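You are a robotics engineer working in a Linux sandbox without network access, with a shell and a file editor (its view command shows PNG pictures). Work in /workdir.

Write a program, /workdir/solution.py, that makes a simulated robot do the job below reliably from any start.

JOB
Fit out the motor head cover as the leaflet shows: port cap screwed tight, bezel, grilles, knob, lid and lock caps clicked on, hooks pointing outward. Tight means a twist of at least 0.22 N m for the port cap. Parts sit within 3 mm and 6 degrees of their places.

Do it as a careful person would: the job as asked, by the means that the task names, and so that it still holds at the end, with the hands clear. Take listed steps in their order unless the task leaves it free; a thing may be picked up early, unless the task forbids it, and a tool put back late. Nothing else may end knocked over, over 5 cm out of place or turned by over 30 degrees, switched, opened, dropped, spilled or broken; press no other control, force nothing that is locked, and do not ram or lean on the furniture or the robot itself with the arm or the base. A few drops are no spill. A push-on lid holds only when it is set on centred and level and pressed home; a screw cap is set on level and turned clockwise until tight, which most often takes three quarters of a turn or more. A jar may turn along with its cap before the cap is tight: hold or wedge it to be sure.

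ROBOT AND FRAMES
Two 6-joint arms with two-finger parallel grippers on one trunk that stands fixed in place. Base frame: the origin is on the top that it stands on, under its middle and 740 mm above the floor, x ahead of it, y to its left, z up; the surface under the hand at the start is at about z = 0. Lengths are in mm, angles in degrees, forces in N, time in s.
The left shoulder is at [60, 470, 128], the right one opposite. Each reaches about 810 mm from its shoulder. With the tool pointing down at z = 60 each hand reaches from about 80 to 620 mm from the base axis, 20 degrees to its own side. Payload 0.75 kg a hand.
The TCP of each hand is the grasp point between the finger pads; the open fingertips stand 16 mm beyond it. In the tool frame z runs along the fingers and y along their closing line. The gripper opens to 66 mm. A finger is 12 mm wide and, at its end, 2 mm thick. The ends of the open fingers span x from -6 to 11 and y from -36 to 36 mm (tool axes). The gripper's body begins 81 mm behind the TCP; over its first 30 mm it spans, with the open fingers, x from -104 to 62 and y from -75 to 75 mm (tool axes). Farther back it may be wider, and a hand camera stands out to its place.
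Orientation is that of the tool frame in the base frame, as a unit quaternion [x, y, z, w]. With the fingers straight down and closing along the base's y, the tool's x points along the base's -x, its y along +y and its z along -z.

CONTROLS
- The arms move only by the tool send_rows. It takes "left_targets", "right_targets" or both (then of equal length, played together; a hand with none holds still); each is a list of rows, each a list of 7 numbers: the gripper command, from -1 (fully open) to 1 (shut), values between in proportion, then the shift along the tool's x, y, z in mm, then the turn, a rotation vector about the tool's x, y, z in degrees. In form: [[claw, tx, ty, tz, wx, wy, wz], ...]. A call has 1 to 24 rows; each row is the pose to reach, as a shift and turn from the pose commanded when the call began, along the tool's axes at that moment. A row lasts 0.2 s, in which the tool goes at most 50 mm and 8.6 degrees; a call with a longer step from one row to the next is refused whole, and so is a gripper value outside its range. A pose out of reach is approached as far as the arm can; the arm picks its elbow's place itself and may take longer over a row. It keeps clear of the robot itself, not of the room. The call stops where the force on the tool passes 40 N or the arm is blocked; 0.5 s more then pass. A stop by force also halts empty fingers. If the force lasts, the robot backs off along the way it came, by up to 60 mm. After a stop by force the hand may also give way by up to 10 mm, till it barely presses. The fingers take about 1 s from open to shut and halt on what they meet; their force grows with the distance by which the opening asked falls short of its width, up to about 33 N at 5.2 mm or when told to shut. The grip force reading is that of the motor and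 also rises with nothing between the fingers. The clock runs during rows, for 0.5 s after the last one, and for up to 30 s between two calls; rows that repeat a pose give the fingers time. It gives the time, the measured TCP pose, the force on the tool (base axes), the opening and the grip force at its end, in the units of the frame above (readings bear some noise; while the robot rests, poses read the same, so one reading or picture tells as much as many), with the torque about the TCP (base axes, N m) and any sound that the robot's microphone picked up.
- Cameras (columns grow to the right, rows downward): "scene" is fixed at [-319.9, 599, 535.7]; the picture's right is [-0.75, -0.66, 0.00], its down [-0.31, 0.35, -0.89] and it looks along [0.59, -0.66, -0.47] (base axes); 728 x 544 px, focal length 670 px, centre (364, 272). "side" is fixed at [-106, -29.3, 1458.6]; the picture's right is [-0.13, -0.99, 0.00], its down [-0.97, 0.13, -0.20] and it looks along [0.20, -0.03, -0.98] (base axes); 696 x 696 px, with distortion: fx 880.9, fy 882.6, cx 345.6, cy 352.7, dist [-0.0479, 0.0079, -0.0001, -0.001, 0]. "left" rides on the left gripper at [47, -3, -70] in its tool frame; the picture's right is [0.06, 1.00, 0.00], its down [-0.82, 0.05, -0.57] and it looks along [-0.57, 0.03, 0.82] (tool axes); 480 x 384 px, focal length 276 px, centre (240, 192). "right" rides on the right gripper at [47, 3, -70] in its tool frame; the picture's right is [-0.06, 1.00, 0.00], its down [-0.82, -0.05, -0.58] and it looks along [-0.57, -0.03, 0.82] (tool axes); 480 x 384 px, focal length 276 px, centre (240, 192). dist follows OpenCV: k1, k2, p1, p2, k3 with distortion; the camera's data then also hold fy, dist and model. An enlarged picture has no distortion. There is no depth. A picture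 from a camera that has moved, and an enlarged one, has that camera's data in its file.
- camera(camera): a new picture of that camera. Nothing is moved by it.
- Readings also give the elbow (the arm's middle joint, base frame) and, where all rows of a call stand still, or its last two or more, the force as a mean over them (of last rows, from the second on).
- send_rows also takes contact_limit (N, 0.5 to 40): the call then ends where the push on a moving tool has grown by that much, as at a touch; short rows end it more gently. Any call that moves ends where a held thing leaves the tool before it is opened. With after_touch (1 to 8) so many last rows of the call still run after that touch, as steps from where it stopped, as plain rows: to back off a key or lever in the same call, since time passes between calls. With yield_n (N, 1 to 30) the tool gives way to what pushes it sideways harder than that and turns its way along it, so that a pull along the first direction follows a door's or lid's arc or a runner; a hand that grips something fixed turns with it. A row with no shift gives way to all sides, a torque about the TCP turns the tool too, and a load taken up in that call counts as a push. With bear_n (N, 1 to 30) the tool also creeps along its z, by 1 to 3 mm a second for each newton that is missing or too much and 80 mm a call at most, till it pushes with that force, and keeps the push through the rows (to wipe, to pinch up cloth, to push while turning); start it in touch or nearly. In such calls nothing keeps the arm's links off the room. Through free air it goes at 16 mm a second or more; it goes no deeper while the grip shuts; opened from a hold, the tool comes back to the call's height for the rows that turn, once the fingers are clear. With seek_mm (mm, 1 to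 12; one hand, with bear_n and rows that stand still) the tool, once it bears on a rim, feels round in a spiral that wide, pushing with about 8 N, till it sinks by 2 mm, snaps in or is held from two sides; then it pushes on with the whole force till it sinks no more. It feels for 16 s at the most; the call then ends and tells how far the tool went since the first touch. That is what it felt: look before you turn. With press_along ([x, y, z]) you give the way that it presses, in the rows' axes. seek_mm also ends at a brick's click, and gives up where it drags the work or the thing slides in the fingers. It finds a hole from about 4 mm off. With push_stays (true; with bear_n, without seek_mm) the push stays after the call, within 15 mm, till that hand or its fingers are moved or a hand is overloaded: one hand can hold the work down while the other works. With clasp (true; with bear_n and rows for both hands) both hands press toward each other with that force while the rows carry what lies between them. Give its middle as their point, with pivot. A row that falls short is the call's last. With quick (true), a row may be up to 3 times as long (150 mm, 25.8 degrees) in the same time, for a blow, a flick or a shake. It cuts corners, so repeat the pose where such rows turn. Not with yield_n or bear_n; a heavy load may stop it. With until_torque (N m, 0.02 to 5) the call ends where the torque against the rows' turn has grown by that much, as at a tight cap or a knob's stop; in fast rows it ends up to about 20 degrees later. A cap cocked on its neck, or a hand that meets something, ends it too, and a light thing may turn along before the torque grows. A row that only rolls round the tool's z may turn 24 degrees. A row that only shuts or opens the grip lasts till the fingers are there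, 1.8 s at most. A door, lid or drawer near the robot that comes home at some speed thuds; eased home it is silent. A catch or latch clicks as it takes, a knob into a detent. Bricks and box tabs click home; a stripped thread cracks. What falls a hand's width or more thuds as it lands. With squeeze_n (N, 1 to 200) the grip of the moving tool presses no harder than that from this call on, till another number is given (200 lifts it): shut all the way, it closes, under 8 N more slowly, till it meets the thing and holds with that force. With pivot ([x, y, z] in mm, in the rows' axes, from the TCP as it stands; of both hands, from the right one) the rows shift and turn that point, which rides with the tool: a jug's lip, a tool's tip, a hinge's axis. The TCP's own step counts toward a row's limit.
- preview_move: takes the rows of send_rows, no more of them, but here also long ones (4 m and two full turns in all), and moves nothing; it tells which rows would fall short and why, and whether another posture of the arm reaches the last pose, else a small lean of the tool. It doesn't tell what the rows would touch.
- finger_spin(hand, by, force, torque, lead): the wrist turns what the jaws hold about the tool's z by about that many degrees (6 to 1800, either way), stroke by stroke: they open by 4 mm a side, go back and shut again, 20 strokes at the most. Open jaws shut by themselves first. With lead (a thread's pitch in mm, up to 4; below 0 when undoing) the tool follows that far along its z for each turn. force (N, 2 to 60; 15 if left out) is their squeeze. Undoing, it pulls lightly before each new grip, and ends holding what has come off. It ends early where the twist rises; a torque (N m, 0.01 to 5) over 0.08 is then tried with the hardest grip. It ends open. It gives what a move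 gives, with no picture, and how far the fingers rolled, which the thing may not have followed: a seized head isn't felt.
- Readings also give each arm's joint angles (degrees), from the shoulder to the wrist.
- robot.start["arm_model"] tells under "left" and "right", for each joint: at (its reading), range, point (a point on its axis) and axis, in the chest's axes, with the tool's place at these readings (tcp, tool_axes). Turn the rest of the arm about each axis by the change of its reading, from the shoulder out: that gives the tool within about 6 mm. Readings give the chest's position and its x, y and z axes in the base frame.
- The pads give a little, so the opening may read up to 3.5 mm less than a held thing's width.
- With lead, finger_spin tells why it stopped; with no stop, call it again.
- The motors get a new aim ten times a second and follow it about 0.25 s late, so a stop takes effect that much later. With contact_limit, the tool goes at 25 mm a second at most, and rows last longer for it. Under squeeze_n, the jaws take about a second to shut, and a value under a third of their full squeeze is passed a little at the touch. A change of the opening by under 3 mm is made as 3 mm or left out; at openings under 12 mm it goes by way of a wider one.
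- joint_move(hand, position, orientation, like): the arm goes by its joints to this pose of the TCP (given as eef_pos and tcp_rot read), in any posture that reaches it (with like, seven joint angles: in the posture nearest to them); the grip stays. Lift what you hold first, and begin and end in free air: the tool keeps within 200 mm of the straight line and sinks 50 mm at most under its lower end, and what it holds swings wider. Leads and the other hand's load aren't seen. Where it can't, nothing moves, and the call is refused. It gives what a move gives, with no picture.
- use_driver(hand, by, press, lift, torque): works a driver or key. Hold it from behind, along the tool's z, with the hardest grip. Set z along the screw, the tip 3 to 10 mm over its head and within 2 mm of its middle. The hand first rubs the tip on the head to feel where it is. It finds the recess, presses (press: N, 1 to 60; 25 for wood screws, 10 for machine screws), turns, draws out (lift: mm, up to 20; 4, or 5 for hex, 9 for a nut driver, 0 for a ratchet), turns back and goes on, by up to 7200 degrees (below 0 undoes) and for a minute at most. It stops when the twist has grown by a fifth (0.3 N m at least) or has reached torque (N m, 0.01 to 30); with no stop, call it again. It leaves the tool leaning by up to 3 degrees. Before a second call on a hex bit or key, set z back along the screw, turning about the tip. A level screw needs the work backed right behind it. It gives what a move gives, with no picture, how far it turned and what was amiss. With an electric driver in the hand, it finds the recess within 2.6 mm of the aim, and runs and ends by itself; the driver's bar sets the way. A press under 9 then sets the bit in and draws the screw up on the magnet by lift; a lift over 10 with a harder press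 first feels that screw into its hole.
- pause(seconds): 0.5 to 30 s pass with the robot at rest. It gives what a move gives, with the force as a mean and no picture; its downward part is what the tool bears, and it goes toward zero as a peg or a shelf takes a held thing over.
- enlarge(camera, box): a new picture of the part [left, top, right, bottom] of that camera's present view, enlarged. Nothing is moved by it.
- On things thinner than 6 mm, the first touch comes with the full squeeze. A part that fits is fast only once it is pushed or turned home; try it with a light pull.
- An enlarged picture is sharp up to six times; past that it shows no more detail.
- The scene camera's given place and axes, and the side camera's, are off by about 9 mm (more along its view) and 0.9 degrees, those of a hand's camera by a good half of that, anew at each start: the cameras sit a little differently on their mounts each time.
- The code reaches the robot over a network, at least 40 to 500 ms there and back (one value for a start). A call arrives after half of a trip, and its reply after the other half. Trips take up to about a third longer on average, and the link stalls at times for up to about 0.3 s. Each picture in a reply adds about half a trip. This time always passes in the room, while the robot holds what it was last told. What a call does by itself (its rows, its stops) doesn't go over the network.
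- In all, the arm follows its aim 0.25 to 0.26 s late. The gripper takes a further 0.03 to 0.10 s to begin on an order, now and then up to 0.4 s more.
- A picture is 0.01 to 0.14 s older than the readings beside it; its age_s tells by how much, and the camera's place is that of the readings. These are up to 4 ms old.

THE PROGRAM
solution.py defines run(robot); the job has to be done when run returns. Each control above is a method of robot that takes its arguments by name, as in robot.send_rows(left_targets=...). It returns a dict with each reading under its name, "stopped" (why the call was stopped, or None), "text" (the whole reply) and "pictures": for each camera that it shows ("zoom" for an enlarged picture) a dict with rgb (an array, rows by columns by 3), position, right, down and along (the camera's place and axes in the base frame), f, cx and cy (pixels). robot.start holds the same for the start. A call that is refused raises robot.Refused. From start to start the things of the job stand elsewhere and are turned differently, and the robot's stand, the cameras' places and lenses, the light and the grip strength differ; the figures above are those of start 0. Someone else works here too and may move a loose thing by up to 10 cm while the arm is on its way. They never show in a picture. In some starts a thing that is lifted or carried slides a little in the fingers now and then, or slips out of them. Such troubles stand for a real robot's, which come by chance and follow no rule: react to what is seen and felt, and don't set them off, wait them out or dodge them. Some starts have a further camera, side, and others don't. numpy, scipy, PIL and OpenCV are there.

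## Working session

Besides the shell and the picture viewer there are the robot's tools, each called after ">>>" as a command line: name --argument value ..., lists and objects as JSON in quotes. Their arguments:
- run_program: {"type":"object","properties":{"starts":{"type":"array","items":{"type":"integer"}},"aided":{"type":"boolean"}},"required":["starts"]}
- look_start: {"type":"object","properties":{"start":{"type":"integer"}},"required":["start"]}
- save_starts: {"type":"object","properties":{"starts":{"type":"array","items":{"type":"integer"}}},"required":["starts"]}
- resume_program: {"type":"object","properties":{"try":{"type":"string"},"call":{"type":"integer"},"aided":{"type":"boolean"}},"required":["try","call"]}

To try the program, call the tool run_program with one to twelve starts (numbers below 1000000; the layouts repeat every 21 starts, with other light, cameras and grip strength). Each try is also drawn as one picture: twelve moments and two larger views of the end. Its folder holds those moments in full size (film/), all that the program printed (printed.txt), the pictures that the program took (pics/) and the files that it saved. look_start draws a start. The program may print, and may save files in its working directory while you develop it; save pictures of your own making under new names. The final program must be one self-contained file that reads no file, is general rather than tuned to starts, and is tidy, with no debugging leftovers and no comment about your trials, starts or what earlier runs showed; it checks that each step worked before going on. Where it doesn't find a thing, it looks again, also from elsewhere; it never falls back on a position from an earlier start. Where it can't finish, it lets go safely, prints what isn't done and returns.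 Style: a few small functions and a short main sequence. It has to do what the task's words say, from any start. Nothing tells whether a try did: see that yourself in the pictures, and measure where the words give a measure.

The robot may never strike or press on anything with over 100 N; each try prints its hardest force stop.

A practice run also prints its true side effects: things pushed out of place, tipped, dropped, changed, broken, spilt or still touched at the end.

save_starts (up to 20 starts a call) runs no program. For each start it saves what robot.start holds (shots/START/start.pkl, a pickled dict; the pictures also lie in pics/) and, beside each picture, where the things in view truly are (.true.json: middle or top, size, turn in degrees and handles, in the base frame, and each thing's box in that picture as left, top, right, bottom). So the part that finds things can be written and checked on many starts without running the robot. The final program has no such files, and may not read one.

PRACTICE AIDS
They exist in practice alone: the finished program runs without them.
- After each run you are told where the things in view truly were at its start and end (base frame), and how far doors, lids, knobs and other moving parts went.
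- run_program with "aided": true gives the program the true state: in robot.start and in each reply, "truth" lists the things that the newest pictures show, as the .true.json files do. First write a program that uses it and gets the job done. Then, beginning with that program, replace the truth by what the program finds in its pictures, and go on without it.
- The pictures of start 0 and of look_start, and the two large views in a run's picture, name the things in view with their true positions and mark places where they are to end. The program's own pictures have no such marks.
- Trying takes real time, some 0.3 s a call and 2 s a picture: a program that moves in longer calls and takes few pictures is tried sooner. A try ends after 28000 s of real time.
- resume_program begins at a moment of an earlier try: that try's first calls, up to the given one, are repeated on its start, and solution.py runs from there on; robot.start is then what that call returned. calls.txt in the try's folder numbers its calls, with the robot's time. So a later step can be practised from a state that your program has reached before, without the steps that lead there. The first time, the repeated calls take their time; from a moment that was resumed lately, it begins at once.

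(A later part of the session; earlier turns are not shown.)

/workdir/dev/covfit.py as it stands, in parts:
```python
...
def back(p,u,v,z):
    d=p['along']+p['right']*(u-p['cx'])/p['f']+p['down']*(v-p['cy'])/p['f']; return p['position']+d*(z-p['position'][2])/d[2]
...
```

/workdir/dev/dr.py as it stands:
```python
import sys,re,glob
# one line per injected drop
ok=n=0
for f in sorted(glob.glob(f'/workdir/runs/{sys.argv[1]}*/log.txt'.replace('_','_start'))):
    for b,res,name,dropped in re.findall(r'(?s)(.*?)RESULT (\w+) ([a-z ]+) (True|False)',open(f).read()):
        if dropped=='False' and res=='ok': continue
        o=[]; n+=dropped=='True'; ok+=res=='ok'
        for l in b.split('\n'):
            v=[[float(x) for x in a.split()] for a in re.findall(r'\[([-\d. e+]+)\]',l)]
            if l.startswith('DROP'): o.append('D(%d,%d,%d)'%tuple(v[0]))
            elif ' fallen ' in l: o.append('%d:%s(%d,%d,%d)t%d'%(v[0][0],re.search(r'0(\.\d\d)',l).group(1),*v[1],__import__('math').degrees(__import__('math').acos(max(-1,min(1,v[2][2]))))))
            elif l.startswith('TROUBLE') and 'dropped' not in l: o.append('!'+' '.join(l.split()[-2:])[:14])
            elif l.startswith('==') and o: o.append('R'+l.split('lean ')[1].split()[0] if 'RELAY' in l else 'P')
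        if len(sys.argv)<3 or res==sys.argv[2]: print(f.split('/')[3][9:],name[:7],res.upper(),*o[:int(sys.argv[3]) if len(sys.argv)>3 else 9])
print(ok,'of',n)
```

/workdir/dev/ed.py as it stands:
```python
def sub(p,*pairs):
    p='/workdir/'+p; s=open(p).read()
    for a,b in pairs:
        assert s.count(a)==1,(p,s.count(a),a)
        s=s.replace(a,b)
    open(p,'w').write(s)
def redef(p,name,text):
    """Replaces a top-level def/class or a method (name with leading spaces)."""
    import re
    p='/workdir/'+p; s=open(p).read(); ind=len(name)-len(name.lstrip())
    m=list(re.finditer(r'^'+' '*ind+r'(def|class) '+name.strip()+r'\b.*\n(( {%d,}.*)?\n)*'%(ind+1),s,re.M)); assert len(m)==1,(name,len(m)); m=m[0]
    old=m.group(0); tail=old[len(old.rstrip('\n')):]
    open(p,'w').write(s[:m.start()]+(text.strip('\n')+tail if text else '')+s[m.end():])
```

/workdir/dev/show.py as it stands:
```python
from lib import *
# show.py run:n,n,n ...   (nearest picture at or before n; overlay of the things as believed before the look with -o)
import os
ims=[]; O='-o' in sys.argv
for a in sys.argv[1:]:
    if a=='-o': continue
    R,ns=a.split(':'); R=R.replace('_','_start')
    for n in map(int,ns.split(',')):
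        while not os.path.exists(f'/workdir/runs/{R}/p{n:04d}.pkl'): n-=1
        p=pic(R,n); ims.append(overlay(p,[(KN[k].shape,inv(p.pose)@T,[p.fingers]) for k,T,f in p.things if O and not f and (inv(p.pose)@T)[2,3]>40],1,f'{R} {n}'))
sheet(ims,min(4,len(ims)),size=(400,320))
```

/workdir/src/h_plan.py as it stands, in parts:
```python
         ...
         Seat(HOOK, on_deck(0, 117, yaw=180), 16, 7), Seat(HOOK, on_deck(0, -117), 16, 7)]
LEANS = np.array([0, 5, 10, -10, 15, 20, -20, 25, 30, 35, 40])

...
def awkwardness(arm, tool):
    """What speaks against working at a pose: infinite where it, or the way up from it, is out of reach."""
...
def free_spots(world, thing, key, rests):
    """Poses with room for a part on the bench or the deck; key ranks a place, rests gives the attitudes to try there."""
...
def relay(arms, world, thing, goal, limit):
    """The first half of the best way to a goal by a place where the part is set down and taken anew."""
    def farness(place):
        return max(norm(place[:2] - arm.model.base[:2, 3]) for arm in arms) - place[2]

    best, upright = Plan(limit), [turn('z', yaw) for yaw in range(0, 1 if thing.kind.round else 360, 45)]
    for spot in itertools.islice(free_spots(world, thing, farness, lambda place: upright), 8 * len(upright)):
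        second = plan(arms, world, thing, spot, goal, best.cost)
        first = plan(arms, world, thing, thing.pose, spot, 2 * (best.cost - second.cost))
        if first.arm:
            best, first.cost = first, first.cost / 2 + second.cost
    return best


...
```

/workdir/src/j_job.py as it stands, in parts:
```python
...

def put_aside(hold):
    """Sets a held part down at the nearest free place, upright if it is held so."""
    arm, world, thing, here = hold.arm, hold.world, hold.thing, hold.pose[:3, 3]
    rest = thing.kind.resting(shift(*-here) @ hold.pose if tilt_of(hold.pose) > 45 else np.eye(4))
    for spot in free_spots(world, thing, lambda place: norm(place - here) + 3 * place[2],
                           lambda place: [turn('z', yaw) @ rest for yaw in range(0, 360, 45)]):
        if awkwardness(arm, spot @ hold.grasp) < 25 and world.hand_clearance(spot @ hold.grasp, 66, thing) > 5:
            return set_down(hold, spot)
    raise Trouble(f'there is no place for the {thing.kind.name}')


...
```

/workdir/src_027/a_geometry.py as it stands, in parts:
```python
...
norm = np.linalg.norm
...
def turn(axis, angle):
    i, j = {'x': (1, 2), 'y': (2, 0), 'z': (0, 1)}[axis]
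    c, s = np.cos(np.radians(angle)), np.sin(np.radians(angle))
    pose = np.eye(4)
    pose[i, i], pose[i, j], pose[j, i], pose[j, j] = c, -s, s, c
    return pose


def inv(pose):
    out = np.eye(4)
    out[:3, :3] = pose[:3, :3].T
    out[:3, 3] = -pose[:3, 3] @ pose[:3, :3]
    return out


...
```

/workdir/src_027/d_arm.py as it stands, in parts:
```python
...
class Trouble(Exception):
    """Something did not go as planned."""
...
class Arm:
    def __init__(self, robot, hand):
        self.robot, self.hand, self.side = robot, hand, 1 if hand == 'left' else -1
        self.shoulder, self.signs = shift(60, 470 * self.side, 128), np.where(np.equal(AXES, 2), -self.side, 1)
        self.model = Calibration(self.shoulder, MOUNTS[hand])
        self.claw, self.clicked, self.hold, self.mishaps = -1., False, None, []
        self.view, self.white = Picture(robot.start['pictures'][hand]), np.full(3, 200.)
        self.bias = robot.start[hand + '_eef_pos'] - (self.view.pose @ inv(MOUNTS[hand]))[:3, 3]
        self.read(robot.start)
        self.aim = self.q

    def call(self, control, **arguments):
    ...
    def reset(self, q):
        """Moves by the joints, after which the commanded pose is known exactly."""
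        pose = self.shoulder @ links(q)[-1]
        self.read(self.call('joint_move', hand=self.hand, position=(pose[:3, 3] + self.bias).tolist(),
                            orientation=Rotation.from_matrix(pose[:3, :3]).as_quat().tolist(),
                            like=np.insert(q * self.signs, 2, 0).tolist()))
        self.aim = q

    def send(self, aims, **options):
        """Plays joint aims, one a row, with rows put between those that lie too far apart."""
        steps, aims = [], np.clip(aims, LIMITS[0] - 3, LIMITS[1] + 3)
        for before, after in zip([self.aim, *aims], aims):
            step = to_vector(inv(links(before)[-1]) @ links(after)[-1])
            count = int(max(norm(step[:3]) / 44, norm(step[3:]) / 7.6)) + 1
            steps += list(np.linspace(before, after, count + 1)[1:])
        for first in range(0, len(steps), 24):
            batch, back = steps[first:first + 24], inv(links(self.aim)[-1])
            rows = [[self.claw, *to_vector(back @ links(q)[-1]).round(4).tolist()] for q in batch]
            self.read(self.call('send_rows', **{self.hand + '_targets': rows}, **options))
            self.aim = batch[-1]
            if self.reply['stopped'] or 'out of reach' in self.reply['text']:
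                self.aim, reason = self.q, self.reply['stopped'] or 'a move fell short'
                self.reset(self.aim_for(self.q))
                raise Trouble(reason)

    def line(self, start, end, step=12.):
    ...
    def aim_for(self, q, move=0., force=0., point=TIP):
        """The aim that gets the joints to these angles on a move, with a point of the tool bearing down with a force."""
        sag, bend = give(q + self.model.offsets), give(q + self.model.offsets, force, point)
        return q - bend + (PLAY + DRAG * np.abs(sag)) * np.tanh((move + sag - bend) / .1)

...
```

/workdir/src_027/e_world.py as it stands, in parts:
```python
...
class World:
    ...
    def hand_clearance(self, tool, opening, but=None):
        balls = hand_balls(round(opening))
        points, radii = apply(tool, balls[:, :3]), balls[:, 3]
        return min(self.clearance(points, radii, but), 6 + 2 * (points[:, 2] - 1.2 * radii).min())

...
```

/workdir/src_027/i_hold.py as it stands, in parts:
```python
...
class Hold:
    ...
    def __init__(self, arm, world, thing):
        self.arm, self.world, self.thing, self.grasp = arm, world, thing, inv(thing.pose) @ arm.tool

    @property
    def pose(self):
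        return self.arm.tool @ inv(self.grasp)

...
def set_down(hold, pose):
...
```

>>> run_program --starts '[22,23,24,26,28,30,33,37]' --aided true

```text
start 22: the program ran to its end; ended at 1482 s after 724 calls; force stops 0; side effects: none; picture: runs/027_start22/film.png
truly, at the start (base frame, mm): red rocker switch middle [111.0, 64.0, 14.0], turned -124.0 degrees; green rocker switch middle [263.0, 131.0, 14.0], turned -80.0 degrees; pilot lens middle [283.0, 180.0, 12.0], turned -83.0 degrees; speed controller middle [115.0, 155.0, 16.0], turned -58.0 degrees; tool outlet middle [101.0, 309.0, 15.0], turned -86.0 degrees; port seal middle [231.0, -379.0, 5.0], turned -112.0 degrees; cover handle middle [449.0, 216.0, 30.0], turned -86.0 degrees; exhaust filter middle [133.0, -261.0, 10.0], turned -68.0 degrees; cord hook middle [464.0, -273.0, 21.0], turned 76.0 degrees; exhaust filter middle [210.0, -265.0, 10.0], turned -58.0 degrees; cord hook middle [468.0, -343.0, 21.0], turned -93.0 degrees; switch bezel middle [374.0, 252.0, 11.0], turned -94.0 degrees; speed knob middle [216.0, 133.0, 8.0], turned -87.0 degrees; outlet lid middle [214.0, 201.0, 7.0], turned -98.0 degrees; port cap middle [446.0, -450.0, 11.0], turned -111.0 degrees; exhaust grille middle [318.0, -270.0, 12.0], turned -106.0 degrees
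truly, at the end (base frame, mm): red rocker switch middle [267.0, 13.0, 70.0], turned -90.0 degrees; green rocker switch middle [268.0, -15.0, 70.0], turned -90.0 degrees; pilot lens middle [268.0, -40.0, 68.0], turned -114.0 degrees; speed controller middle [268.0, -68.0, 72.0], turned -90.0 degrees; tool outlet middle [268.0, -106.0, 71.0], turned -90.0 degrees; port seal middle [440.0, -51.0, 60.0], turned -38.0 degrees; cover handle middle [339.0, -50.0, 86.0], turned -90.0 degrees; exhaust filter middle [391.0, 11.0, 66.0], turned -90.0 degrees; cord hook middle [391.0, -45.0, 73.0], turned 8.0 degrees; exhaust filter middle [391.0, -113.0, 66.0], turned -90.0 degrees; cord hook middle [339.0, 76.0, 77.0], turned 90.0 degrees; switch bezel middle [268.0, -51.0, 67.0], turned -90.0 degrees; speed knob middle [268.0, -68.0, 86.0], turned -90.0 degrees; outlet lid middle [268.0, -106.0, 84.0], turned -99.0 degrees; port cap middle [440.0, -51.0, 76.0], turned -66.0 degrees; exhaust grille middle [392.0, 11.0, 68.0], turned -90.0 degrees

start 23: the program ran to its end; ended at 755 s after 403 calls; force stops 0; side effects: wh green is still touched; picture: runs/027_start23/film.png
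truly, at the start (base frame, mm): red rocker switch middle [119.0, 150.0, 14.0], turned -120.0 degrees; green rocker switch middle [29.0, 141.0, 14.0], turned -91.0 degrees; pilot lens middle [184.0, 129.0, 12.0], turned -61.0 degrees; speed controller middle [37.0, 189.0, 16.0], turned -72.0 degrees; tool outlet middle [33.0, 269.0, 15.0], turned -81.0 degrees; port seal middle [10.0, -332.0, 5.0], turned -126.0 degrees; cover handle middle [362.0, 227.0, 30.0], turned -82.0 degrees; exhaust filter middle [37.0, -146.0, 10.0], turned -103.0 degrees; cord hook middle [452.0, -176.0, 21.0], turned 66.0 degrees; exhaust filter middle [93.0, -323.0, 10.0], turned -123.0 degrees; cord hook middle [345.0, -280.0, 21.0], turned -119.0 degrees; switch bezel middle [282.0, 254.0, 11.0], turned -87.0 degrees; speed knob middle [101.0, 239.0, 8.0], turned -118.0 degrees; outlet lid middle [198.0, 314.0, 7.0], turned -96.0 degrees; port cap middle [269.0, -484.0, 11.0], turned -62.0 degrees; exhaust grille middle [222.0, -283.0, 12.0], turned -85.0 degrees
truly, at the end (base frame, mm): red rocker switch middle [168.0, 13.0, 70.0], turned -90.0 degrees; green rocker switch middle [71.0, 123.0, 59.0], turned -13.0 degrees; pilot lens middle [184.0, 129.0, 12.0], turned -61.0 degrees; speed controller middle [37.0, 189.0, 16.0], turned -72.0 degrees; tool outlet middle [33.0, 269.0, 15.0], turned -81.0 degrees; port seal middle [340.0, -51.0, 60.0], turned -119.0 degrees; cover handle middle [362.0, 227.0, 30.0], turned -82.0 degrees; exhaust filter middle [292.0, 12.0, 66.0], turned -90.0 degrees; cord hook middle [452.0, -176.0, 21.0], turned 66.0 degrees; exhaust filter middle [292.0, -113.0, 66.0], turned 90.0 degrees; cord hook middle [345.0, -280.0, 21.0], turned -119.0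 degrees; switch bezel middle [282.0, 254.0, 11.0], turned -87.0 degrees; speed knob middle [101.0, 239.0, 8.0], turned -118.0 degrees; outlet lid middle [198.0, 314.0, 7.0], turned -96.0 degrees; port cap middle [340.0, -51.0, 76.0], turned 10.0 degrees; exhaust grille middle [256.0, -241.0, 15.0], turned -88.0 degrees

start 24: the program ran to its end; ended at 3255 s after 1232 calls; force stops 0; side effects: none; picture: runs/027_start24/film.png
truly, at the start (base frame, mm): red rocker switch middle [224.0, 254.0, 14.0], turned -68.0 degrees; green rocker switch middle [334.0, 241.0, 14.0], turned -83.0 degrees; pilot lens middle [279.0, 264.0, 12.0], turned -69.0 degrees; speed controller middle [135.0, 265.0, 16.0], turned -119.0 degrees; tool outlet middle [363.0, 484.0, 15.0], turned -127.0 degrees; port seal middle [173.0, -348.0, 5.0], turned -57.0 degrees; cover handle middle [467.0, 392.0, 30.0], turned -104.0 degrees; exhaust filter middle [163.0, -190.0, 10.0], turned -100.0 degrees; cord hook middle [460.0, -215.0, 21.0], turned 104.0 degrees; exhaust filter middle [232.0, -220.0, 10.0], turned -107.0 degrees; cord hook middle [568.0, -247.0, 21.0], turned -98.0 degrees; switch bezel middle [371.0, 360.0, 11.0], turned -92.0 degrees; speed knob middle [247.0, 338.0, 8.0], turned -85.0 degrees; outlet lid middle [190.0, 342.0, 7.0], turned -73.0 degrees; port cap middle [328.0, -359.0, 11.0], turned -93.0 degrees; exhaust grille middle [309.0, -188.0, 12.0], turned -95.0 degrees
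truly, at the end (base frame, mm): red rocker switch middle [267.0, 114.0, 70.0], turned -90.0 degrees; green rocker switch middle [267.0, 86.0, 70.0], turned 90.0 degrees; pilot lens middle [267.0, 62.0, 68.0], turned -107.0 degrees; speed controller middle [198.0, 308.0, 13.0], turned 7.0 degrees; tool outlet middle [268.0, -4.0, 71.0], turned -90.0 degrees; port seal middle [440.0, 52.0, 60.0], turned 19.0 degrees; cover handle middle [340.0, 52.0, 86.0], turned 90.0 degrees; exhaust filter middle [392.0, -11.0, 66.0], turned -90.0 degrees; cord hook middle [153.0, -150.0, 11.0], turned 136.0 degrees; exhaust filter middle [391.0, 114.0, 66.0], turned -90.0 degrees; cord hook middle [339.0, 178.0, 77.0], turned 90.0 degrees; switch bezel middle [268.0, 51.0, 67.0], turned -90.0 degrees; speed knob middle [245.0, 340.0, 8.0], turned -81.0 degrees; outlet lid middle [268.0, -4.0, 84.0], turned -47.0 degrees; port cap middle [440.0, 52.0, 76.0], turned -155.0 degrees; exhaust grille middle [391.0, 114.0, 68.0], turned -90.0 degrees

start 26: the program ran to its end; ended at 1889 s after 895 calls; force stops 0; side effects: none; picture: runs/027_start26/film.png
truly, at the start (base frame, mm): red rocker switch middle [179.0, 195.0, 14.0], turned -115.0 degrees; green rocker switch middle [99.0, 90.0, 14.0], turned -100.0 degrees; pilot lens middle [305.0, 195.0, 12.0], turned -74.0 degrees; speed controller middle [125.0, 209.0, 16.0], turned -91.0 degrees; tool outlet middle [149.0, 265.0, 15.0], turned -108.0 degrees; port seal middle [230.0, -455.0, 5.0], turned -71.0 degrees; cover handle middle [524.0, 196.0, 30.0], turned -88.0 degrees; exhaust filter middle [248.0, -251.0, 10.0], turned -111.0 degrees; cord hook middle [456.0, -242.0, 21.0], turned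 92.0 degrees; exhaust filter middle [115.0, -256.0, 10.0], turned -53.0 degrees; cord hook middle [383.0, -424.0, 21.0], turned -95.0 degrees; switch bezel middle [458.0, 240.0, 11.0], turned -93.0 degrees; speed knob middle [218.0, 252.0, 8.0], turned -84.0 degrees; outlet lid middle [382.0, 238.0, 7.0], turned -70.0 degrees; port cap middle [398.0, -495.0, 11.0], turned -75.0 degrees; exhaust grille middle [325.0, -290.0, 12.0], turned -87.0 degrees
truly, at the end (base frame, mm): red rocker switch middle [268.0, 12.0, 70.0], turned -91.0 degrees; green rocker switch middle [268.0, -16.0, 70.0], turned -91.0 degrees; pilot lens middle [267.0, -40.0, 68.0], turned -116.0 degrees; speed controller middle [267.0, -68.0, 72.0], turned -91.0 degrees; tool outlet middle [266.0, -106.0, 71.0], turned -91.0 degrees; port seal middle [439.0, -54.0, 60.0], turned 55.0 degrees; cover handle middle [484.0, 70.0, 20.0], turned -76.0 degrees; exhaust filter middle [392.0, 9.0, 66.0], turned -91.0 degrees; cord hook middle [336.0, -179.0, 77.0], turned -91.0 degrees; exhaust filter middle [389.0, -116.0, 66.0], turned -91.0 degrees; cord hook middle [341.0, 74.0, 77.0], turned 88.0 degrees; switch bezel middle [267.0, -51.0, 67.0], turned -92.0 degrees; speed knob middle [267.0, -68.0, 86.0], turned -61.0 degrees; outlet lid middle [266.0, -106.0, 84.0], turned -100.0 degrees; port cap middle [439.0, -54.0, 76.0], turned -37.0 degrees; exhaust grille middle [392.0, 9.0, 68.0], turned -91.0 degrees

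start 28: the program ran to its end; ended at 2495 s after 1129 calls; force stops 0; side effects: none; picture: runs/027_start28/film.png
truly, at the start (base frame, mm): red rocker switch middle [122.0, 126.0, 14.0], turned -87.0 degrees; green rocker switch middle [247.0, 276.0, 14.0], turned -89.0 degrees; pilot lens middle [394.0, 126.0, 12.0], turned -94.0 degrees; speed controller middle [163.0, 228.0, 16.0], turned -61.0 degrees; tool outlet middle [118.0, 308.0, 15.0], turned -112.0 degrees; port seal middle [263.0, -464.0, 5.0], turned -60.0 degrees; cover handle middle [479.0, 239.0, 30.0], turned -92.0 degrees; exhaust filter middle [98.0, -173.0, 10.0], turned -68.0 degrees; cord hook middle [447.0, -302.0, 21.0], turned 93.0 degrees; exhaust filter middle [183.0, -342.0, 10.0], turned -100.0 degrees; cord hook middle [389.0, -435.0, 21.0], turned -58.0 degrees; switch bezel middle [398.0, 285.0, 11.0], turned -78.0 degrees; speed knob middle [283.0, 215.0, 8.0], turned -84.0 degrees; outlet lid middle [221.0, 178.0, 7.0], turned -108.0 degrees; port cap middle [497.0, -440.0, 11.0], turned -97.0 degrees; exhaust grille middle [327.0, -268.0, 12.0], turned -76.0 degrees
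truly, at the end (base frame, mm): red rocker switch middle [267.0, 12.0, 70.0], turned -90.0 degrees; green rocker switch middle [266.0, -16.0, 70.0], turned -90.0 degrees; pilot lens middle [266.0, -40.0, 68.0], turned -152.0 degrees; speed controller middle [265.0, -68.0, 72.0], turned 89.0 degrees; tool outlet middle [265.0, -106.0, 71.0], turned -91.0 degrees; port seal middle [438.0, -53.0, 60.0], turned 124.0 degrees; cover handle middle [338.0, -52.0, 86.0], turned -91.0 degrees; exhaust filter middle [390.0, 9.0, 66.0], turned -91.0 degrees; cord hook middle [336.0, -179.0, 77.0], turned -91.0 degrees; exhaust filter middle [389.0, -114.0, 66.0], turned -91.0 degrees; cord hook middle [340.0, 75.0, 77.0], turned 89.0 degrees; switch bezel middle [266.0, -51.0, 67.0], turned -91.0 degrees; speed knob middle [265.0, -68.0, 86.0], turned -106.0 degrees; outlet lid middle [265.0, -106.0, 84.0], turned -118.0 degrees; port cap middle [438.0, -53.0, 76.0], turned -52.0 degrees; exhaust grille middle [389.0, -115.0, 68.0], turned -91.0 degrees

start 30: the program ran to its end; ended at 2488 s after 1098 calls; force stops 0; side effects: none; picture: runs/027_start30/film.png
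truly, at the start (base frame, mm): red rocker switch middle [155.0, 81.0, 14.0], turned -54.0 degrees; green rocker switch middle [94.0, 80.0, 14.0], turned -128.0 degrees; pilot lens middle [258.0, 121.0, 12.0], turned -121.0 degrees; speed controller middle [118.0, 170.0, 16.0], turned -94.0 degrees; tool outlet middle [283.0, 319.0, 15.0], turned -122.0 degrees; port seal middle [221.0, -517.0, 5.0], turned -59.0 degrees; cover handle middle [585.0, 160.0, 30.0], turned -83.0 degrees; exhaust filter middle [176.0, -314.0, 10.0], turned -87.0 degrees; cord hook middle [459.0, -370.0, 21.0], turned 120.0 degrees; exhaust filter middle [99.0, -313.0, 10.0], turned -108.0 degrees; cord hook middle [405.0, -477.0, 21.0], turned -107.0 degrees; switch bezel middle [451.0, 204.0, 11.0], turned -80.0 degrees; speed knob middle [342.0, 136.0, 8.0], turned -66.0 degrees; outlet lid middle [225.0, 169.0, 7.0], turned -77.0 degrees; port cap middle [494.0, -523.0, 11.0], turned -71.0 degrees; exhaust grille middle [337.0, -355.0, 12.0], turned -92.0 degrees
truly, at the end (base frame, mm): red rocker switch middle [267.0, -38.0, 70.0], turned -90.0 degrees; green rocker switch middle [267.0, -66.0, 70.0], turned -90.0 degrees; pilot lens middle [267.0, -90.0, 68.0], turned -135.0 degrees; speed controller middle [267.0, -118.0, 72.0], turned -90.0 degrees; tool outlet middle [267.0, -156.0, 71.0], turned -90.0 degrees; port seal middle [439.0, -102.0, 60.0], turned 110.0 degrees; cover handle middle [339.0, -101.0, 86.0], turned -90.0 degrees; exhaust filter middle [391.0, -39.0, 66.0], turned -90.0 degrees; cord hook middle [338.0, -228.0, 77.0], turned -90.0 degrees; exhaust filter middle [391.0, -164.0, 66.0], turned -90.0 degrees; cord hook middle [339.0, 26.0, 77.0], turned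 89.0 degrees; switch bezel middle [267.0, -101.0, 67.0], turned -90.0 degrees; speed knob middle [267.0, -118.0, 86.0], turned -60.0 degrees; outlet lid middle [267.0, -156.0, 84.0], turned 112.0 degrees; port cap middle [439.0, -101.0, 76.0], turned -20.0 degrees; exhaust grille middle [391.0, -39.0, 68.0], turned -90.0 degrees

start 33: the program ran to its end; ended at 1169 s after 701 calls; force stops 0; side effects: none; picture: runs/027_start33/film.png
truly, at the start (base frame, mm): red rocker switch middle [110.0, 193.0, 14.0], turned -113.0 degrees; green rocker switch middle [159.0, 235.0, 14.0], turned -65.0 degrees; pilot lens middle [234.0, 216.0, 12.0], turned -55.0 degrees; speed controller middle [160.0, 325.0, 16.0], turned -94.0 degrees; tool outlet middle [70.0, 272.0, 15.0], turned -77.0 degrees; port seal middle [273.0, -452.0, 5.0], turned -111.0 degrees; cover handle middle [440.0, 284.0, 30.0], turned -95.0 degrees; exhaust filter middle [59.0, -138.0, 10.0], turned -100.0 degrees; cord hook middle [389.0, -267.0, 21.0], turned 68.0 degrees; exhaust filter middle [57.0, -237.0, 10.0], turned -59.0 degrees; cord hook middle [535.0, -232.0, 21.0], turned -121.0 degrees; switch bezel middle [355.0, 289.0, 11.0], turned -73.0 degrees; speed knob middle [168.0, 183.0, 8.0], turned -68.0 degrees; outlet lid middle [217.0, 390.0, 7.0], turned -113.0 degrees; port cap middle [360.0, -390.0, 11.0], turned -104.0 degrees; exhaust grille middle [274.0, -223.0, 12.0], turned -93.0 degrees
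truly, at the end (base frame, mm): red rocker switch middle [219.0, 62.0, 70.0], turned -90.0 degrees; green rocker switch middle [219.0, 34.0, 70.0], turned -90.0 degrees; pilot lens middle [219.0, 10.0, 68.0], turned -92.0 degrees; speed controller middle [219.0, -19.0, 72.0], turned -91.0 degrees; tool outlet middle [218.0, -56.0, 71.0], turned -91.0 degrees; port seal middle [390.0, -3.0, 61.0], turned -27.0 degrees; cover handle middle [290.0, -2.0, 86.0], turned -91.0 degrees; exhaust filter middle [343.0, 60.0, 66.0], turned -90.0 degrees; cord hook middle [291.0, 124.0, 77.0], turned 90.0 degrees; exhaust filter middle [342.0, -65.0, 66.0], turned -91.0 degrees; cord hook middle [289.0, -128.0, 77.0], turned -91.0 degrees; switch bezel middle [218.0, -1.0, 67.0], turned -90.0 degrees; speed knob middle [219.0, -19.0, 86.0], turned -75.0 degrees; outlet lid middle [218.0, -56.0, 84.0], turned -82.0 degrees; port cap middle [390.0, -3.0, 76.0], turned -65.0 degrees; exhaust grille middle [343.0, 60.0, 68.0], turned -90.0 degrees

start 37: the program ran to its end; ended at 1853 s after 942 calls; force stops 0; side effects: none; picture: runs/027_start37/film.png
truly, at the start (base frame, mm): red rocker switch middle [239.0, 179.0, 14.0], turned -84.0 degrees; green rocker switch middle [226.0, 229.0, 14.0], turned -104.0 degrees; pilot lens middle [252.0, 127.0, 12.0], turned -79.0 degrees; speed controller middle [136.0, 276.0, 16.0], turned -100.0 degrees; tool outlet middle [160.0, 212.0, 15.0], turned -74.0 degrees; port seal middle [115.0, -346.0, 5.0], turned -76.0 degrees; cover handle middle [446.0, 250.0, 30.0], turned -98.0 degrees; exhaust filter middle [160.0, -261.0, 10.0], turned -104.0 degrees; cord hook middle [447.0, -240.0, 21.0], turned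 90.0 degrees; exhaust filter middle [237.0, -304.0, 10.0], turned -121.0 degrees; cord hook middle [437.0, -370.0, 21.0], turned -79.0 degrees; switch bezel middle [371.0, 237.0, 11.0], turned -87.0 degrees; speed knob middle [295.0, 232.0, 8.0], turned -76.0 degrees; outlet lid middle [282.0, 296.0, 7.0], turned -90.0 degrees; port cap middle [388.0, -444.0, 11.0], turned -93.0 degrees; exhaust grille middle [325.0, -285.0, 12.0], turned -88.0 degrees
truly, at the end (base frame, mm): red rocker switch middle [268.0, 14.0, 70.0], turned -90.0 degrees; green rocker switch middle [268.0, -14.0, 70.0], turned -90.0 degrees; pilot lens middle [268.0, -38.0, 68.0], turned -108.0 degrees; speed controller middle [268.0, -66.0, 72.0], turned -90.0 degrees; tool outlet middle [268.0, -105.0, 71.0], turned -90.0 degrees; port seal middle [440.0, -50.0, 60.0], turned 133.0 degrees; cover handle middle [340.0, -49.0, 86.0], turned 90.0 degrees; exhaust filter middle [392.0, -111.0, 66.0], turned 90.0 degrees; cord hook middle [340.0, -176.0, 77.0], turned -90.0 degrees; exhaust filter middle [392.0, 13.0, 66.0], turned -90.0 degrees; cord hook middle [340.0, 77.0, 77.0], turned 90.0 degrees; switch bezel middle [268.0, -50.0, 67.0], turned -90.0 degrees; speed knob middle [268.0, -66.0, 86.0], turned -104.0 degrees; outlet lid middle [268.0, -105.0, 84.0], turned -116.0 degrees; port cap middle [440.0, -50.0, 76.0], turned -64.0 degrees; exhaust grille middle [392.0, 12.0, 68.0], turned -91.0 degrees
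```

```bash
cd /workdir && cp solution_023_clean.py solution.py && cd dev && python3 dr.py 027 fail 14 | cut -c1-260; grep -n "==\|TROUBLE\|SHORT\|Stopp\|fallen\|DROP\|parked" ../runs/027_start23/log.txt | tail -32 | cut -c1-230 | head -22
```

```text
22 hook FAIL !be reached !be reached
23 grille FAIL !be reached !be reached
23 green s FAIL D(-212,190,105) 383:.35(-99,206,13)t90 392:.35(-99,206,13)t91 R52 !fell short !green switch !green switch !green switch !green switch !green switch !green switch
23 lens FAIL !green switch !green switch !green switch !green switch !green switch !green switch !green switch !green switch
23 control FAIL !green switch !green switch !green switch !green switch !green switch !green switch !green switch !green switch
23 outlet FAIL !green switch !green switch !green switch !green switch !green switch !green switch !green switch !green switch
23 bezel FAIL !green switch !green switch !green switch !green switch !green switch !green switch !green switch !green switch
23 handle FAIL !green switch !green switch !green switch !green switch !green switch !green switch !green switch !green switch
23 hook FAIL !green switch !green switch !green switch !green switch !green switch !green switch !green switch !green switch
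23 hook FAIL !green switch !green switch !green switch !green switch !green switch !green switch !green switch !green switch
24 control FAIL D(-168,136,113) 747:.35(-142,257,12)t89 756:.39(-142,258,12)t89 !be reached !be reached
24 lock ca FAIL !lock cap R5 !lock cap R0 !lock cap R0 !lock cap R0 !lock cap R10 !lock cap R10 !lock cap R5
24 lock ca FAIL !lock cap P !lock cap P !lock cap P !lock cap P !lock cap P !lock cap P !lock cap P
24 hook FAIL !the hook R90 !the hook R105 !the hook R80 !the hook R70 !the hook R90 !the hook R110 !the hook R80
26 handle FAIL D(63,52,101) 585:.29(168,141,39)t155 594:.19(167,113,40)t171 646:.16(167,143,39)t152 655:.18(169,104,42)t168 660:.17(165,138,37)t168 709:.17(165,120,39)t168 !be found
30 lock ca FAIL !be reached !be reached
44 of 47
285:TROUBLE there is no place for the green switch
286:TROUBLE there is no place for the green switch
287:TROUBLE there is no place for the green switch
288:TROUBLE there is no place for the green switch
289:TROUBLE there is no place for the green switch
290:TROUBLE there is no place for the green switch
292:TROUBLE there is no place for the green switch
293:TROUBLE there is no place for the green switch
294:TROUBLE there is no place for the green switch
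295:TROUBLE there is no place for the green switch
296:TROUBLE there is no place for the green switch
297:TROUBLE there is no place for the green switch
298:TROUBLE there is no place for the green switch
299:TROUBLE there is no place for the green switch
301:TROUBLE there is no place for the green switch
302:TROUBLE there is no place for the green switch
303:TROUBLE there is no place for the green switch
304:TROUBLE there is no place for the green switch
305:TROUBLE there is no place for the green switch
306:TROUBLE there is no place for the green switch
307:TROUBLE there is no place for the green switch
308:TROUBLE there is no place for the green switch
```

```bash
cd /workdir/runs && grep "==\|TROUBLE\|SHORT\|fallen\|DROP\|RESULT" 027_start23/log.txt | sed -n '/RESULT ok filter/,$p' | head -24 | cut -c1-190; echo; grep -m1 -B8 "TROUBLE.*down to the lock" 027_start24/log.txt | cut -c1-140; echo; grep -B14 -m1 "no lock cap can" 027_start30/log.txt | grep -v "stir\|press\|fits" | cut -c1-120; grep "fallen lock" 027_start30/log.txt; grep "fallen hook" 027_start22/log.txt 027_start24/log.txt | cut -c1-140
```

```text
RESULT ok filter False
== filter right lean 20 open 61 cost 22  456
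DROP filter 9 14 [ 15.29 -90.72  92.16]
TROUBLE dropped
   [250] fallen filter 0.48 [ -36.38 -184.98   19.6 ] [ 0.09  0.47 -0.88]
   [259] fallen filter 0.54 [ -34.81 -184.83   21.5 ] [ 0.   -0.54  0.84]
== filter right lean 15 open 61 cost 13  546
RESULT ok filter True
== grille right lean 0 open 66 cost 7  583
DROP grille 7 19 [  21.3  -159.78  129.22]
TROUBLE dropped
   [302] fallen grille 0.69 [  15.2  -190.93   13.72] [0.  0.1 1. ]
== grille right lean 20 open 66 cost 53 RELAY 13 675
== grille left lean 0 open 66 cost 4  712
RESULT ok grille True
TROUBLE no grille can be reached
TROUBLE no grille can be reached
RESULT fail grille False
== red switch left lean 0 open 50 cost 4  815
RESULT ok red switch False
== green switch left lean 5 open 50 cost 2  854
DROP green switch 4 15 [-212.45  190.29  105.71]
TROUBLE dropped
   [383] fallen green switch 0.35 [-99.07 206.17  13.48] [-1.    0.02 -0.01]

    press 3 [ 0.19 -0.25 -1.3 ] [0.2, -0.8, 5.0]
    fits 0.62 0.63 [ 1.29  0.15  0.21  0.78 -1.31  0.  ]
   [938] SEAT handle False [ 0.77  0.85  1.25  0.95 -1.04  0.24]
RESULT ok handle True
== lock cap right lean 0 open 42 cost 57 RELAY 11 2316
   [941] track 0.56/0.51 [-0.37 -0.24 -0.08  0.05 -0.09 -1.4 ] z -0.7
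   [943] near 0.62 [ 0.2   0.11  0.05  0.09 -0.17 -0.73] z -0.7
    down [-1.23 -1.02  7.7 ] [ 3.01  0.93 -0.46]
TROUBLE the fingers do not get down to the lock cap

   [951] held [-0.2   0.19 -0.06  0.01  0.04  0.12]
   [954] held [ 0.09  0.05  0.07  0.32 -0.22 -0.  ]
   [955] cover 0.42 n=344 [0.09 0.22 0.42] [-0.74 -0.33  0.13]
    poise [ 1.33  0.03 -0.62  0.53  0.39 -0.51]
  [960] send_rows {'heard': 'snap'}
   [965] SEAT lock cap True [ 0.38  0.61  0.18  0.1  -0.56  0.12]
RESULT ok lock cap True
TROUBLE no lock cap can be reached
   [933] fallen lock cap 0.34 [-1.82 12.24 66.69] [ 0.14  0.99 -0.01]
   [942] fallen lock cap 0.46 [-0.88 11.58 65.56] [ 0.    1.   -0.02]
027_start22/log.txt:   [661] fallen hook 0.40 [51.14  5.6  62.47] [-0.   -1.   -0.02]
027_start22/log.txt:   [670] fallen hook 0.38 [50.75  5.35 63.13] [ 0.03 -1.   -0.01]
027_start24/log.txt:   [1060] fallen hook 0.28 [-181.29 -205.86   11.28] [-1.   -0.04 -0.06]
027_start24/log.txt:   [1069] fallen hook 0.45 [-180.68 -206.16   10.18] [-1.   -0.01  0.  ]
027_start24/log.txt:   [1099] fallen hook 0.45 [-203.9    25.5    13.53] [-0.01  0.87  0.49]
027_start24/log.txt:   [1108] fallen hook 0.40 [-203.71   25.35   14.01] [-0.01  0.86  0.5 ]
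```

```bash
cd /workdir/dev && export PYTHONPATH=.:$PYTHONPATH && grep "== .* right\|   down" ../runs/027_start24/log.txt | grep -A2 "right" | grep -v "^--" | cut -c1-70 | paste -sd' ' | sed 's/ == /\n/g; s/  */ /g' | cut -c1-130; python3 show.py -o 027_24:941,943,1069
```

```text
== seal right lean 10 open 28 cost 56 RELAY 17 215 down [0.02 0.32 0.19] [ 0.36 -0.52 0.28]
seal right lean 0 open 28 cost 55 RELAY 15 291 down [-0.54 -0.71 -0.12] [ 0.14 -0.6 0.27] down [-0.63 -0.64 0.04] [-0.26 -0.18 0.2
port cap right lean 0 open 65 cost 51 RELAY 9 385 down [ 0.56 -0.67 0.23] [-0.28 0.01 -0.08]
port cap right lean 142 open 58 cost inf RELAY 28 440 down [-1.14 -0.66 -0.26] [-0.3 -0.39 0.39]
port cap right lean 90 open 65 cost inf RELAY 12 486 down [-0.27 -0.67 -0.35] [ 0.21 -0.42 0.44] down [ 0.08 -0.12 -0.09] [ 0.26 0
filter right lean 0 open 61 cost 51 RELAY 5 862 down [-0.33 -1.55 -1.19] [ 0.11 -0.68 0.19] down [ 0.3 -0.61 0.79] [-0.07 0.45 -0.
filter right lean 5 open 54 cost 15 938 down [0.05 0.19 0.56] [ 0.35 -0.07 -0.07]
grille right lean 0 open 66 cost 57 RELAY 7 994 down [0.5 0.14 0.22] [-0.11 -0.23 0.18] down [-0.16 0.79 -0.11] [-0.24 -0.07 0.13]
grille right lean 10 open 66 cost 14 1071 down [-0.26 -0.31 -0.2 ] [ 0.09 -0.37 0.07] down [ 0.42 -0.56 1.77] [ 0.1 0.58 -0.14]
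lock cap right lean 0 open 42 cost 57 RELAY 11 2316 down [-1.23 -1.02 7.7 ] [ 3.01 0.93 -0.46]
lock cap right lean 5 open 42 cost 57 RELAY 12 2356 down [-0.39 0.3 8.94] [ 1.83 1.86 -0.31]
lock cap right lean 0 open 42 cost 54 RELAY 12 2397 down [ 0.76 -0.45 9.99] [ 1.5 3.22 -0.2 ]
lock cap right lean 0 open 42 cost 54 RELAY 13 2431 down [-0.98 -0.61 8.49] [ 0.42 2.59 -0.44]
lock cap right lean 0 open 42 cost 53 RELAY 14 2467 down [-1.39 -1.13 8.05] [ 0.46 3.65 -0.62]
lock cap right lean 10 open 42 cost 53 RELAY 14 2505 down [-0.77 -1.4 8.07] [2.72 2.78 0.49]
lock cap right lean 10 open 42 cost 53 RELAY 14 2542 down [-2.19 -1.79 6.46] [ 2.81 1.6 -0.81]
lock cap right lean 5 open 42 cost 53 RELAY 14 2581 down [-1.2 -2.95 6.25] [ 3.13 -0.78 -0.35]
lock cap right lean 10 open 42 cost 10 2603 down [-1.17 -0.9 9.42] [ 2.24 1.78 -0.94]
lock cap right lean 20 open 42 cost 14 2613 down [-0.6 -1.07 8.92] [ 2.67 1.94 -1.5 ]
lock cap right lean 10 open 42 cost 15 2626 down [ 0.25 -0.47 9.69] [2.82 3.17 0.06]
lock cap right lean 20 open 42 cost 18 2636 down [-0.79 0.21 9.12] [ 2.11 1.83 -0.97]
lock cap right lean 10 open 42 cost 18 2650 down [-1.31 -0.98 8.02] [ 0.86 3.6 -0.1 ]
lock cap right lean 20 open 42 cost 25 2661 down [-0.73 0.8 9.86] [ 1.55 2.56 -0.69]
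lock cap right lean 20 open 42 cost 29 2673 down [-1.24 0. 9.15] [ 2.5 -2.23 0.71]
lock cap right lean 15 open 42 cost 29 2689 down [-0.51 1.2 10.65] [ 1.91 1.6 -0.42]
hook right lean 0 open 44 cost inf RELAY 7 2712 down [-1.94 -1.03 5.82] [-0.32 4.02 -0.19] down [-1.14 -0.6 2.68] [-0.58 5.52 -0.2
hook right lean 0 open 44 cost inf RELAY 10 2823 down [-3.01 -3.22 2.83] [-1.23 -3.46 -0.19] down [-2.07 -1.76 -2.85] [-1.64 -5.54
hook right lean 80 open 44 cost 51 RELAY 17 2990 down [-0.96 2.23 18.65] [ 0.33 2.77 -0.1 ] down [-0.06 0.55 -0.08] [-0.04 0.65 -0
hook right lean 52 open 29 cost inf RELAY 45 3120 down [ 0.21 1.05 10.35] [ 0.1 -1.94 -0.45]
hook right lean 90 open 36 cost inf RELAY 36 3135 down [-0.94 2.18 11.12] [-2.29 -1.42 0.04]
hook right lean 105 open 36 cost inf RELAY 44 3143 down [-0.19 1.58 11.03] [-1.91 -1.97 0.38]
hook right lean 80 open 36 cost inf RELAY 46 3151 down [-0.44 0.81 9.59] [-0.99 -1.63 -0.59]
hook right lean 70 open 36 cost inf RELAY 49 3158 down [-1.15 1.25 10.45] [-0.94 -1.78 -0.79]
hook right lean 90 open 36 cost inf RELAY 61 3166 down [-1.37 0.98 10.17] [-1.69 -1.32 -0.08]
hook right lean 110 open 36 cost inf RELAY 65 3173 down [-0.47 0.59 10.34] [-2.14 -1.88 0.63]
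hook right lean 80 open 36 cost inf RELAY 70 3181 down [-1.49 2.2 10.77] [-1.5 -1.69 -0.02]
```

View /workdir/pics/m.png

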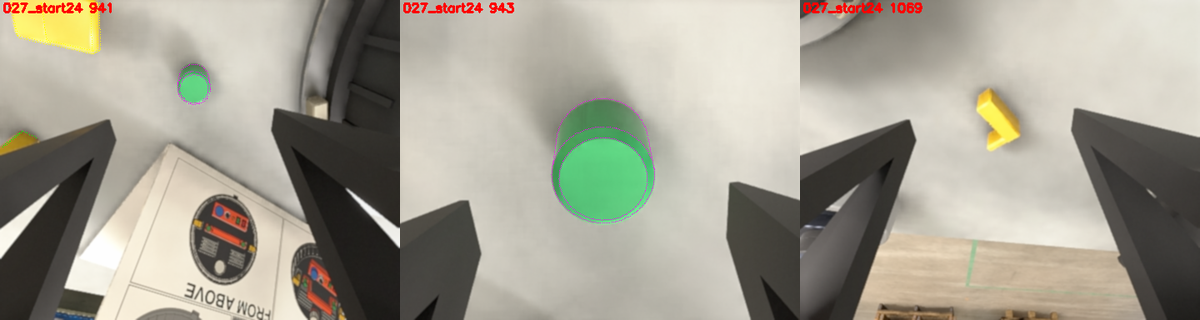

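```bash
cd /workdir/runs && grep -n "SHORT\|joint_move\|stopped" 027_start24/log.txt | cut -c1-260 | head; grep -n joint_move 027_start24/calls.txt | cut -c1-200; grep -n -A60 "== grille right lean 10" 027_start24/log.txt | grep -v "fits" | head -24 | cut -c1-150; grep -n "TROUBLE\|== .*right" 027_start24/log.txt | cut -c1-120 | sed -n 8,40p | head -20
```

```text
299:  [585] SHORT ["right hand out of reach, approached as far as the arm can: row 17 (row 17: the arm would meet the robot's body; short by 10.0 mm and 0.0 degrees)"]
1:1 1.1 s joint_move
9:9 12.6 s joint_move
248:== grille right lean 10 open 66 cost 14  1071
249-   [468] track 0.61/0.67 [ 0.28 -0.1   0.42 -0.01 -0.11 -0.09] z -1.1
250-   [470] near 0.58 [ 0.1  -0.19 -0.06  0.28 -0.15  0.08] z -1.2
251-    down [-0.26 -0.31 -0.2 ] [ 0.09 -0.37  0.07]
252-    opening 49.1 49.8
254-   [474] held [-0.08  0.18  0.01  0.   -0.31  0.11]
256-   [476] held [-0.    0.04  0.03  0.13 -0.1  -0.04]
257-   [477] cover 0.57 n=252 [ 0.17 -0.18 -0.09] [-0.36  1.14  0.11]
258-    poise [-1.08 -0.7  -1.74  0.45 -0.21  0.21]
259-    stir 0.0 [ 0.45 -0.04  7.68  0.11 -0.02 -0.1 ]
260-    stir 0.0 [-0.26 -0.56  3.18 -0.17  0.02  0.14]
261-    press 6 [ 0.14 -0.37  0.79] [1.0, 1.6, 12.2]
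262-    press 6 [ 0.38 -0.14  0.68] [2.1, 0.9, 13.0]
263-    press 12 [ 0.47 -0.05  0.48] [3.3, 4.0, 19.4]
264-  [484] send_rows {'heard': 'snap'}
265-    press 17 [ 0.06 -0.55 -0.52] [-4.4, -6.3, 19.0]
267-   [489] SEAT grille True [ 0.35 -0.2   0.06  0.44 -0.29 -0.06]
268-RESULT ok grille False
269-== red switch left lean 0 open 50 cost 3  1119
270-   [492] track 0.36/0.35 [-0.05  0.13  0.3  -0.07 -0.04  0.34] z -2.1
271-   [494] near 0.36 [ 0.03 -0.32  0.53  0.13 -0.05  0.33] z -1.5
272-    down [ 0.42 -0.56  1.77] [ 0.1   0.58 -0.14]
273-    down [-0.71  0.92 -1.06] [-0.11 -0.18  0.16]
274-    opening 26.8 28.0
169:TROUBLE dropped
172:== filter right lean 0 open 61 cost 51 RELAY 5 862
199:== filter right lean 5 open 54 cost 15  938
218:== grille right lean 0 open 66 cost 57 RELAY 7 994
248:== grille right lean 10 open 66 cost 14  1071
296:TROUBLE dropped
370:TROUBLE dropped
373:TROUBLE no controller can be reached
374:TROUBLE no controller can be reached
401:TROUBLE dropped
454:TROUBLE dropped
499:== lock cap right lean 0 open 42 cost 57 RELAY 11 2316
503:TROUBLE the fingers do not get down to the lock cap
504:== lock cap right lean 5 open 42 cost 57 RELAY 12 2356
508:TROUBLE the fingers do not get down to the lock cap
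509:== lock cap right lean 0 open 42 cost 54 RELAY 12 2397
513:TROUBLE the fingers do not get down to the lock cap
514:== lock cap right lean 0 open 42 cost 54 RELAY 13 2431
518:TROUBLE the fingers do not get down to the lock cap
519:== lock cap right lean 0 open 42 cost 53 RELAY 14 2467
```

```bash
cd /workdir/runs && sed -n 583,590p 027_start24/calls.txt | cut -c1-300; grep -c joint_move 027_start*/calls.txt | tr '\n' ' '; grep -c SHORT 027_start*/log.txt | tr '\n' ' '; cat 027_start24/printed.txt | head -5 | cut -c1-300; grep -n "like" ../src/d_arm.py; grep -n -A2 "SHORT" 027_start37/log.txt 027_start23/log.txt| grep TROUBLE | cut -c1-400
```

```text
583 1347.6 s send_rows
584 1348.2 s camera
585 1359.3 s send_rows
586 1360.4 s camera
587 1365.2 s send_rows
588 1365.8 s camera
589 1370.2 s send_rows
590 1370.7 s camera
027_start22/calls.txt:2 027_start23/calls.txt:3 027_start24/calls.txt:2 027_start26/calls.txt:2 027_start28/calls.txt:2 027_start30/calls.txt:2 027_start33/calls.txt:2 027_start37/calls.txt:2 027_start22/log.txt:0 027_start23/log.txt:1 027_start24/log.txt:1 027_start26/log.txt:0 027_start28/log.txt:0 027_start30/log.txt:0 027_start33/log.txt:0 027_start37/log.txt:0 104:                            like=np.insert(q * self.signs, 2, 0).tolist()))
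027_start23/log.txt-230-TROUBLE a move fell short
027_start23/log.txt-231-TROUBLE there is no place for the green switch
```

```bash
cd /workdir/dev && export PYTHONPATH=.:$PYTHONPATH && python3 - <<'EOF'
from ed import *
sub('src/d_arm.py',
("""            self.aim = batch[-1]
            if self.reply['stopped'] or 'out of reach' in self.reply['text']:
                self.aim, reason = self.q, self.reply['stopped'] or 'a move fell short'
                self.reset(self.aim_for(self.q))
                raise Trouble(reason)
""","""            reason = self.reply['stopped'] or ('a move fell short' if 'out of reach' in self.reply['text'] else None)
            self.aim, self.adrift = (self.q, True) if reason else (batch[-1], self.adrift)
            if self.adrift:
                with contextlib.suppress(Trouble):
                    self.reset(self.aim_for(self.q) if reason else self.aim)
            if reason:
                raise Trouble(reason)
"""),
("        self.aim = q\n","        self.aim, self.adrift = q, False\n"),
("        self.aim = self.q\n","        self.aim, self.adrift = self.q, True    # adrift: the commanded pose is known only roughly\n"))
redef('src/j_job.py','put_aside','''
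def put_aside(hold):
    """Stands a held part at the nearest free place, or else puts it back."""
    arm, world, here = hold.arm, hold.world, hold.pose[:3, 3]
    spots = free_spots(world, hold.thing, lambda place: norm(place - here) + 3 * place[2], lambda place: UPRIGHT)
    set_down(hold, next((spot for spot in spots if awkwardness(arm, spot @ hold.grasp) < 25
                         and world.hand_clearance(spot @ hold.grasp, 66, hold.thing) > 5), hold.origin))
''')
sub('src/h_plan.py',("[turn('z', yaw) for yaw in range(0, 1 if thing.kind.round else 360, 45)]","UPRIGHT[:1] if thing.kind.round else UPRIGHT"),
("LEANS = np","UPRIGHT = [turn('z', yaw) for yaw in range(0, 360, 45)]\nLEANS = np"))
sub('src/i_hold.py',("        self.arm, self.world, self.thing, self.grasp = arm, world, thing, inv(thing.pose) @ arm.tool\n",
"        self.arm, self.world, self.thing = arm, world, thing\n        self.origin, self.grasp = thing.pose, inv(thing.pose) @ arm.tool\n"))
EOF
sed -i 's/if m.group(1)==.seal.: continue/if m.group(1)=="seal" or "TROUBLE no" in L[m.start()-45:m.start()]: continue/' t29.py; timeout 500 python3 t29.py 027; python3 show.py -o 027_24:752,754 027_23:302,305
```

```text
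22 696 hook (50,5,63) y133 t90 inf/inf inf/inf 1s
23 343 grille (15,-190,13) y2 t6 inf/150 inf/150 50s
24 759 controller (-142,258,12) y-84 t90 inf/inf inf/inf 2s
30 968 lock cap (0,11,65) y110 t91 inf/inf inf/inf 14s
```

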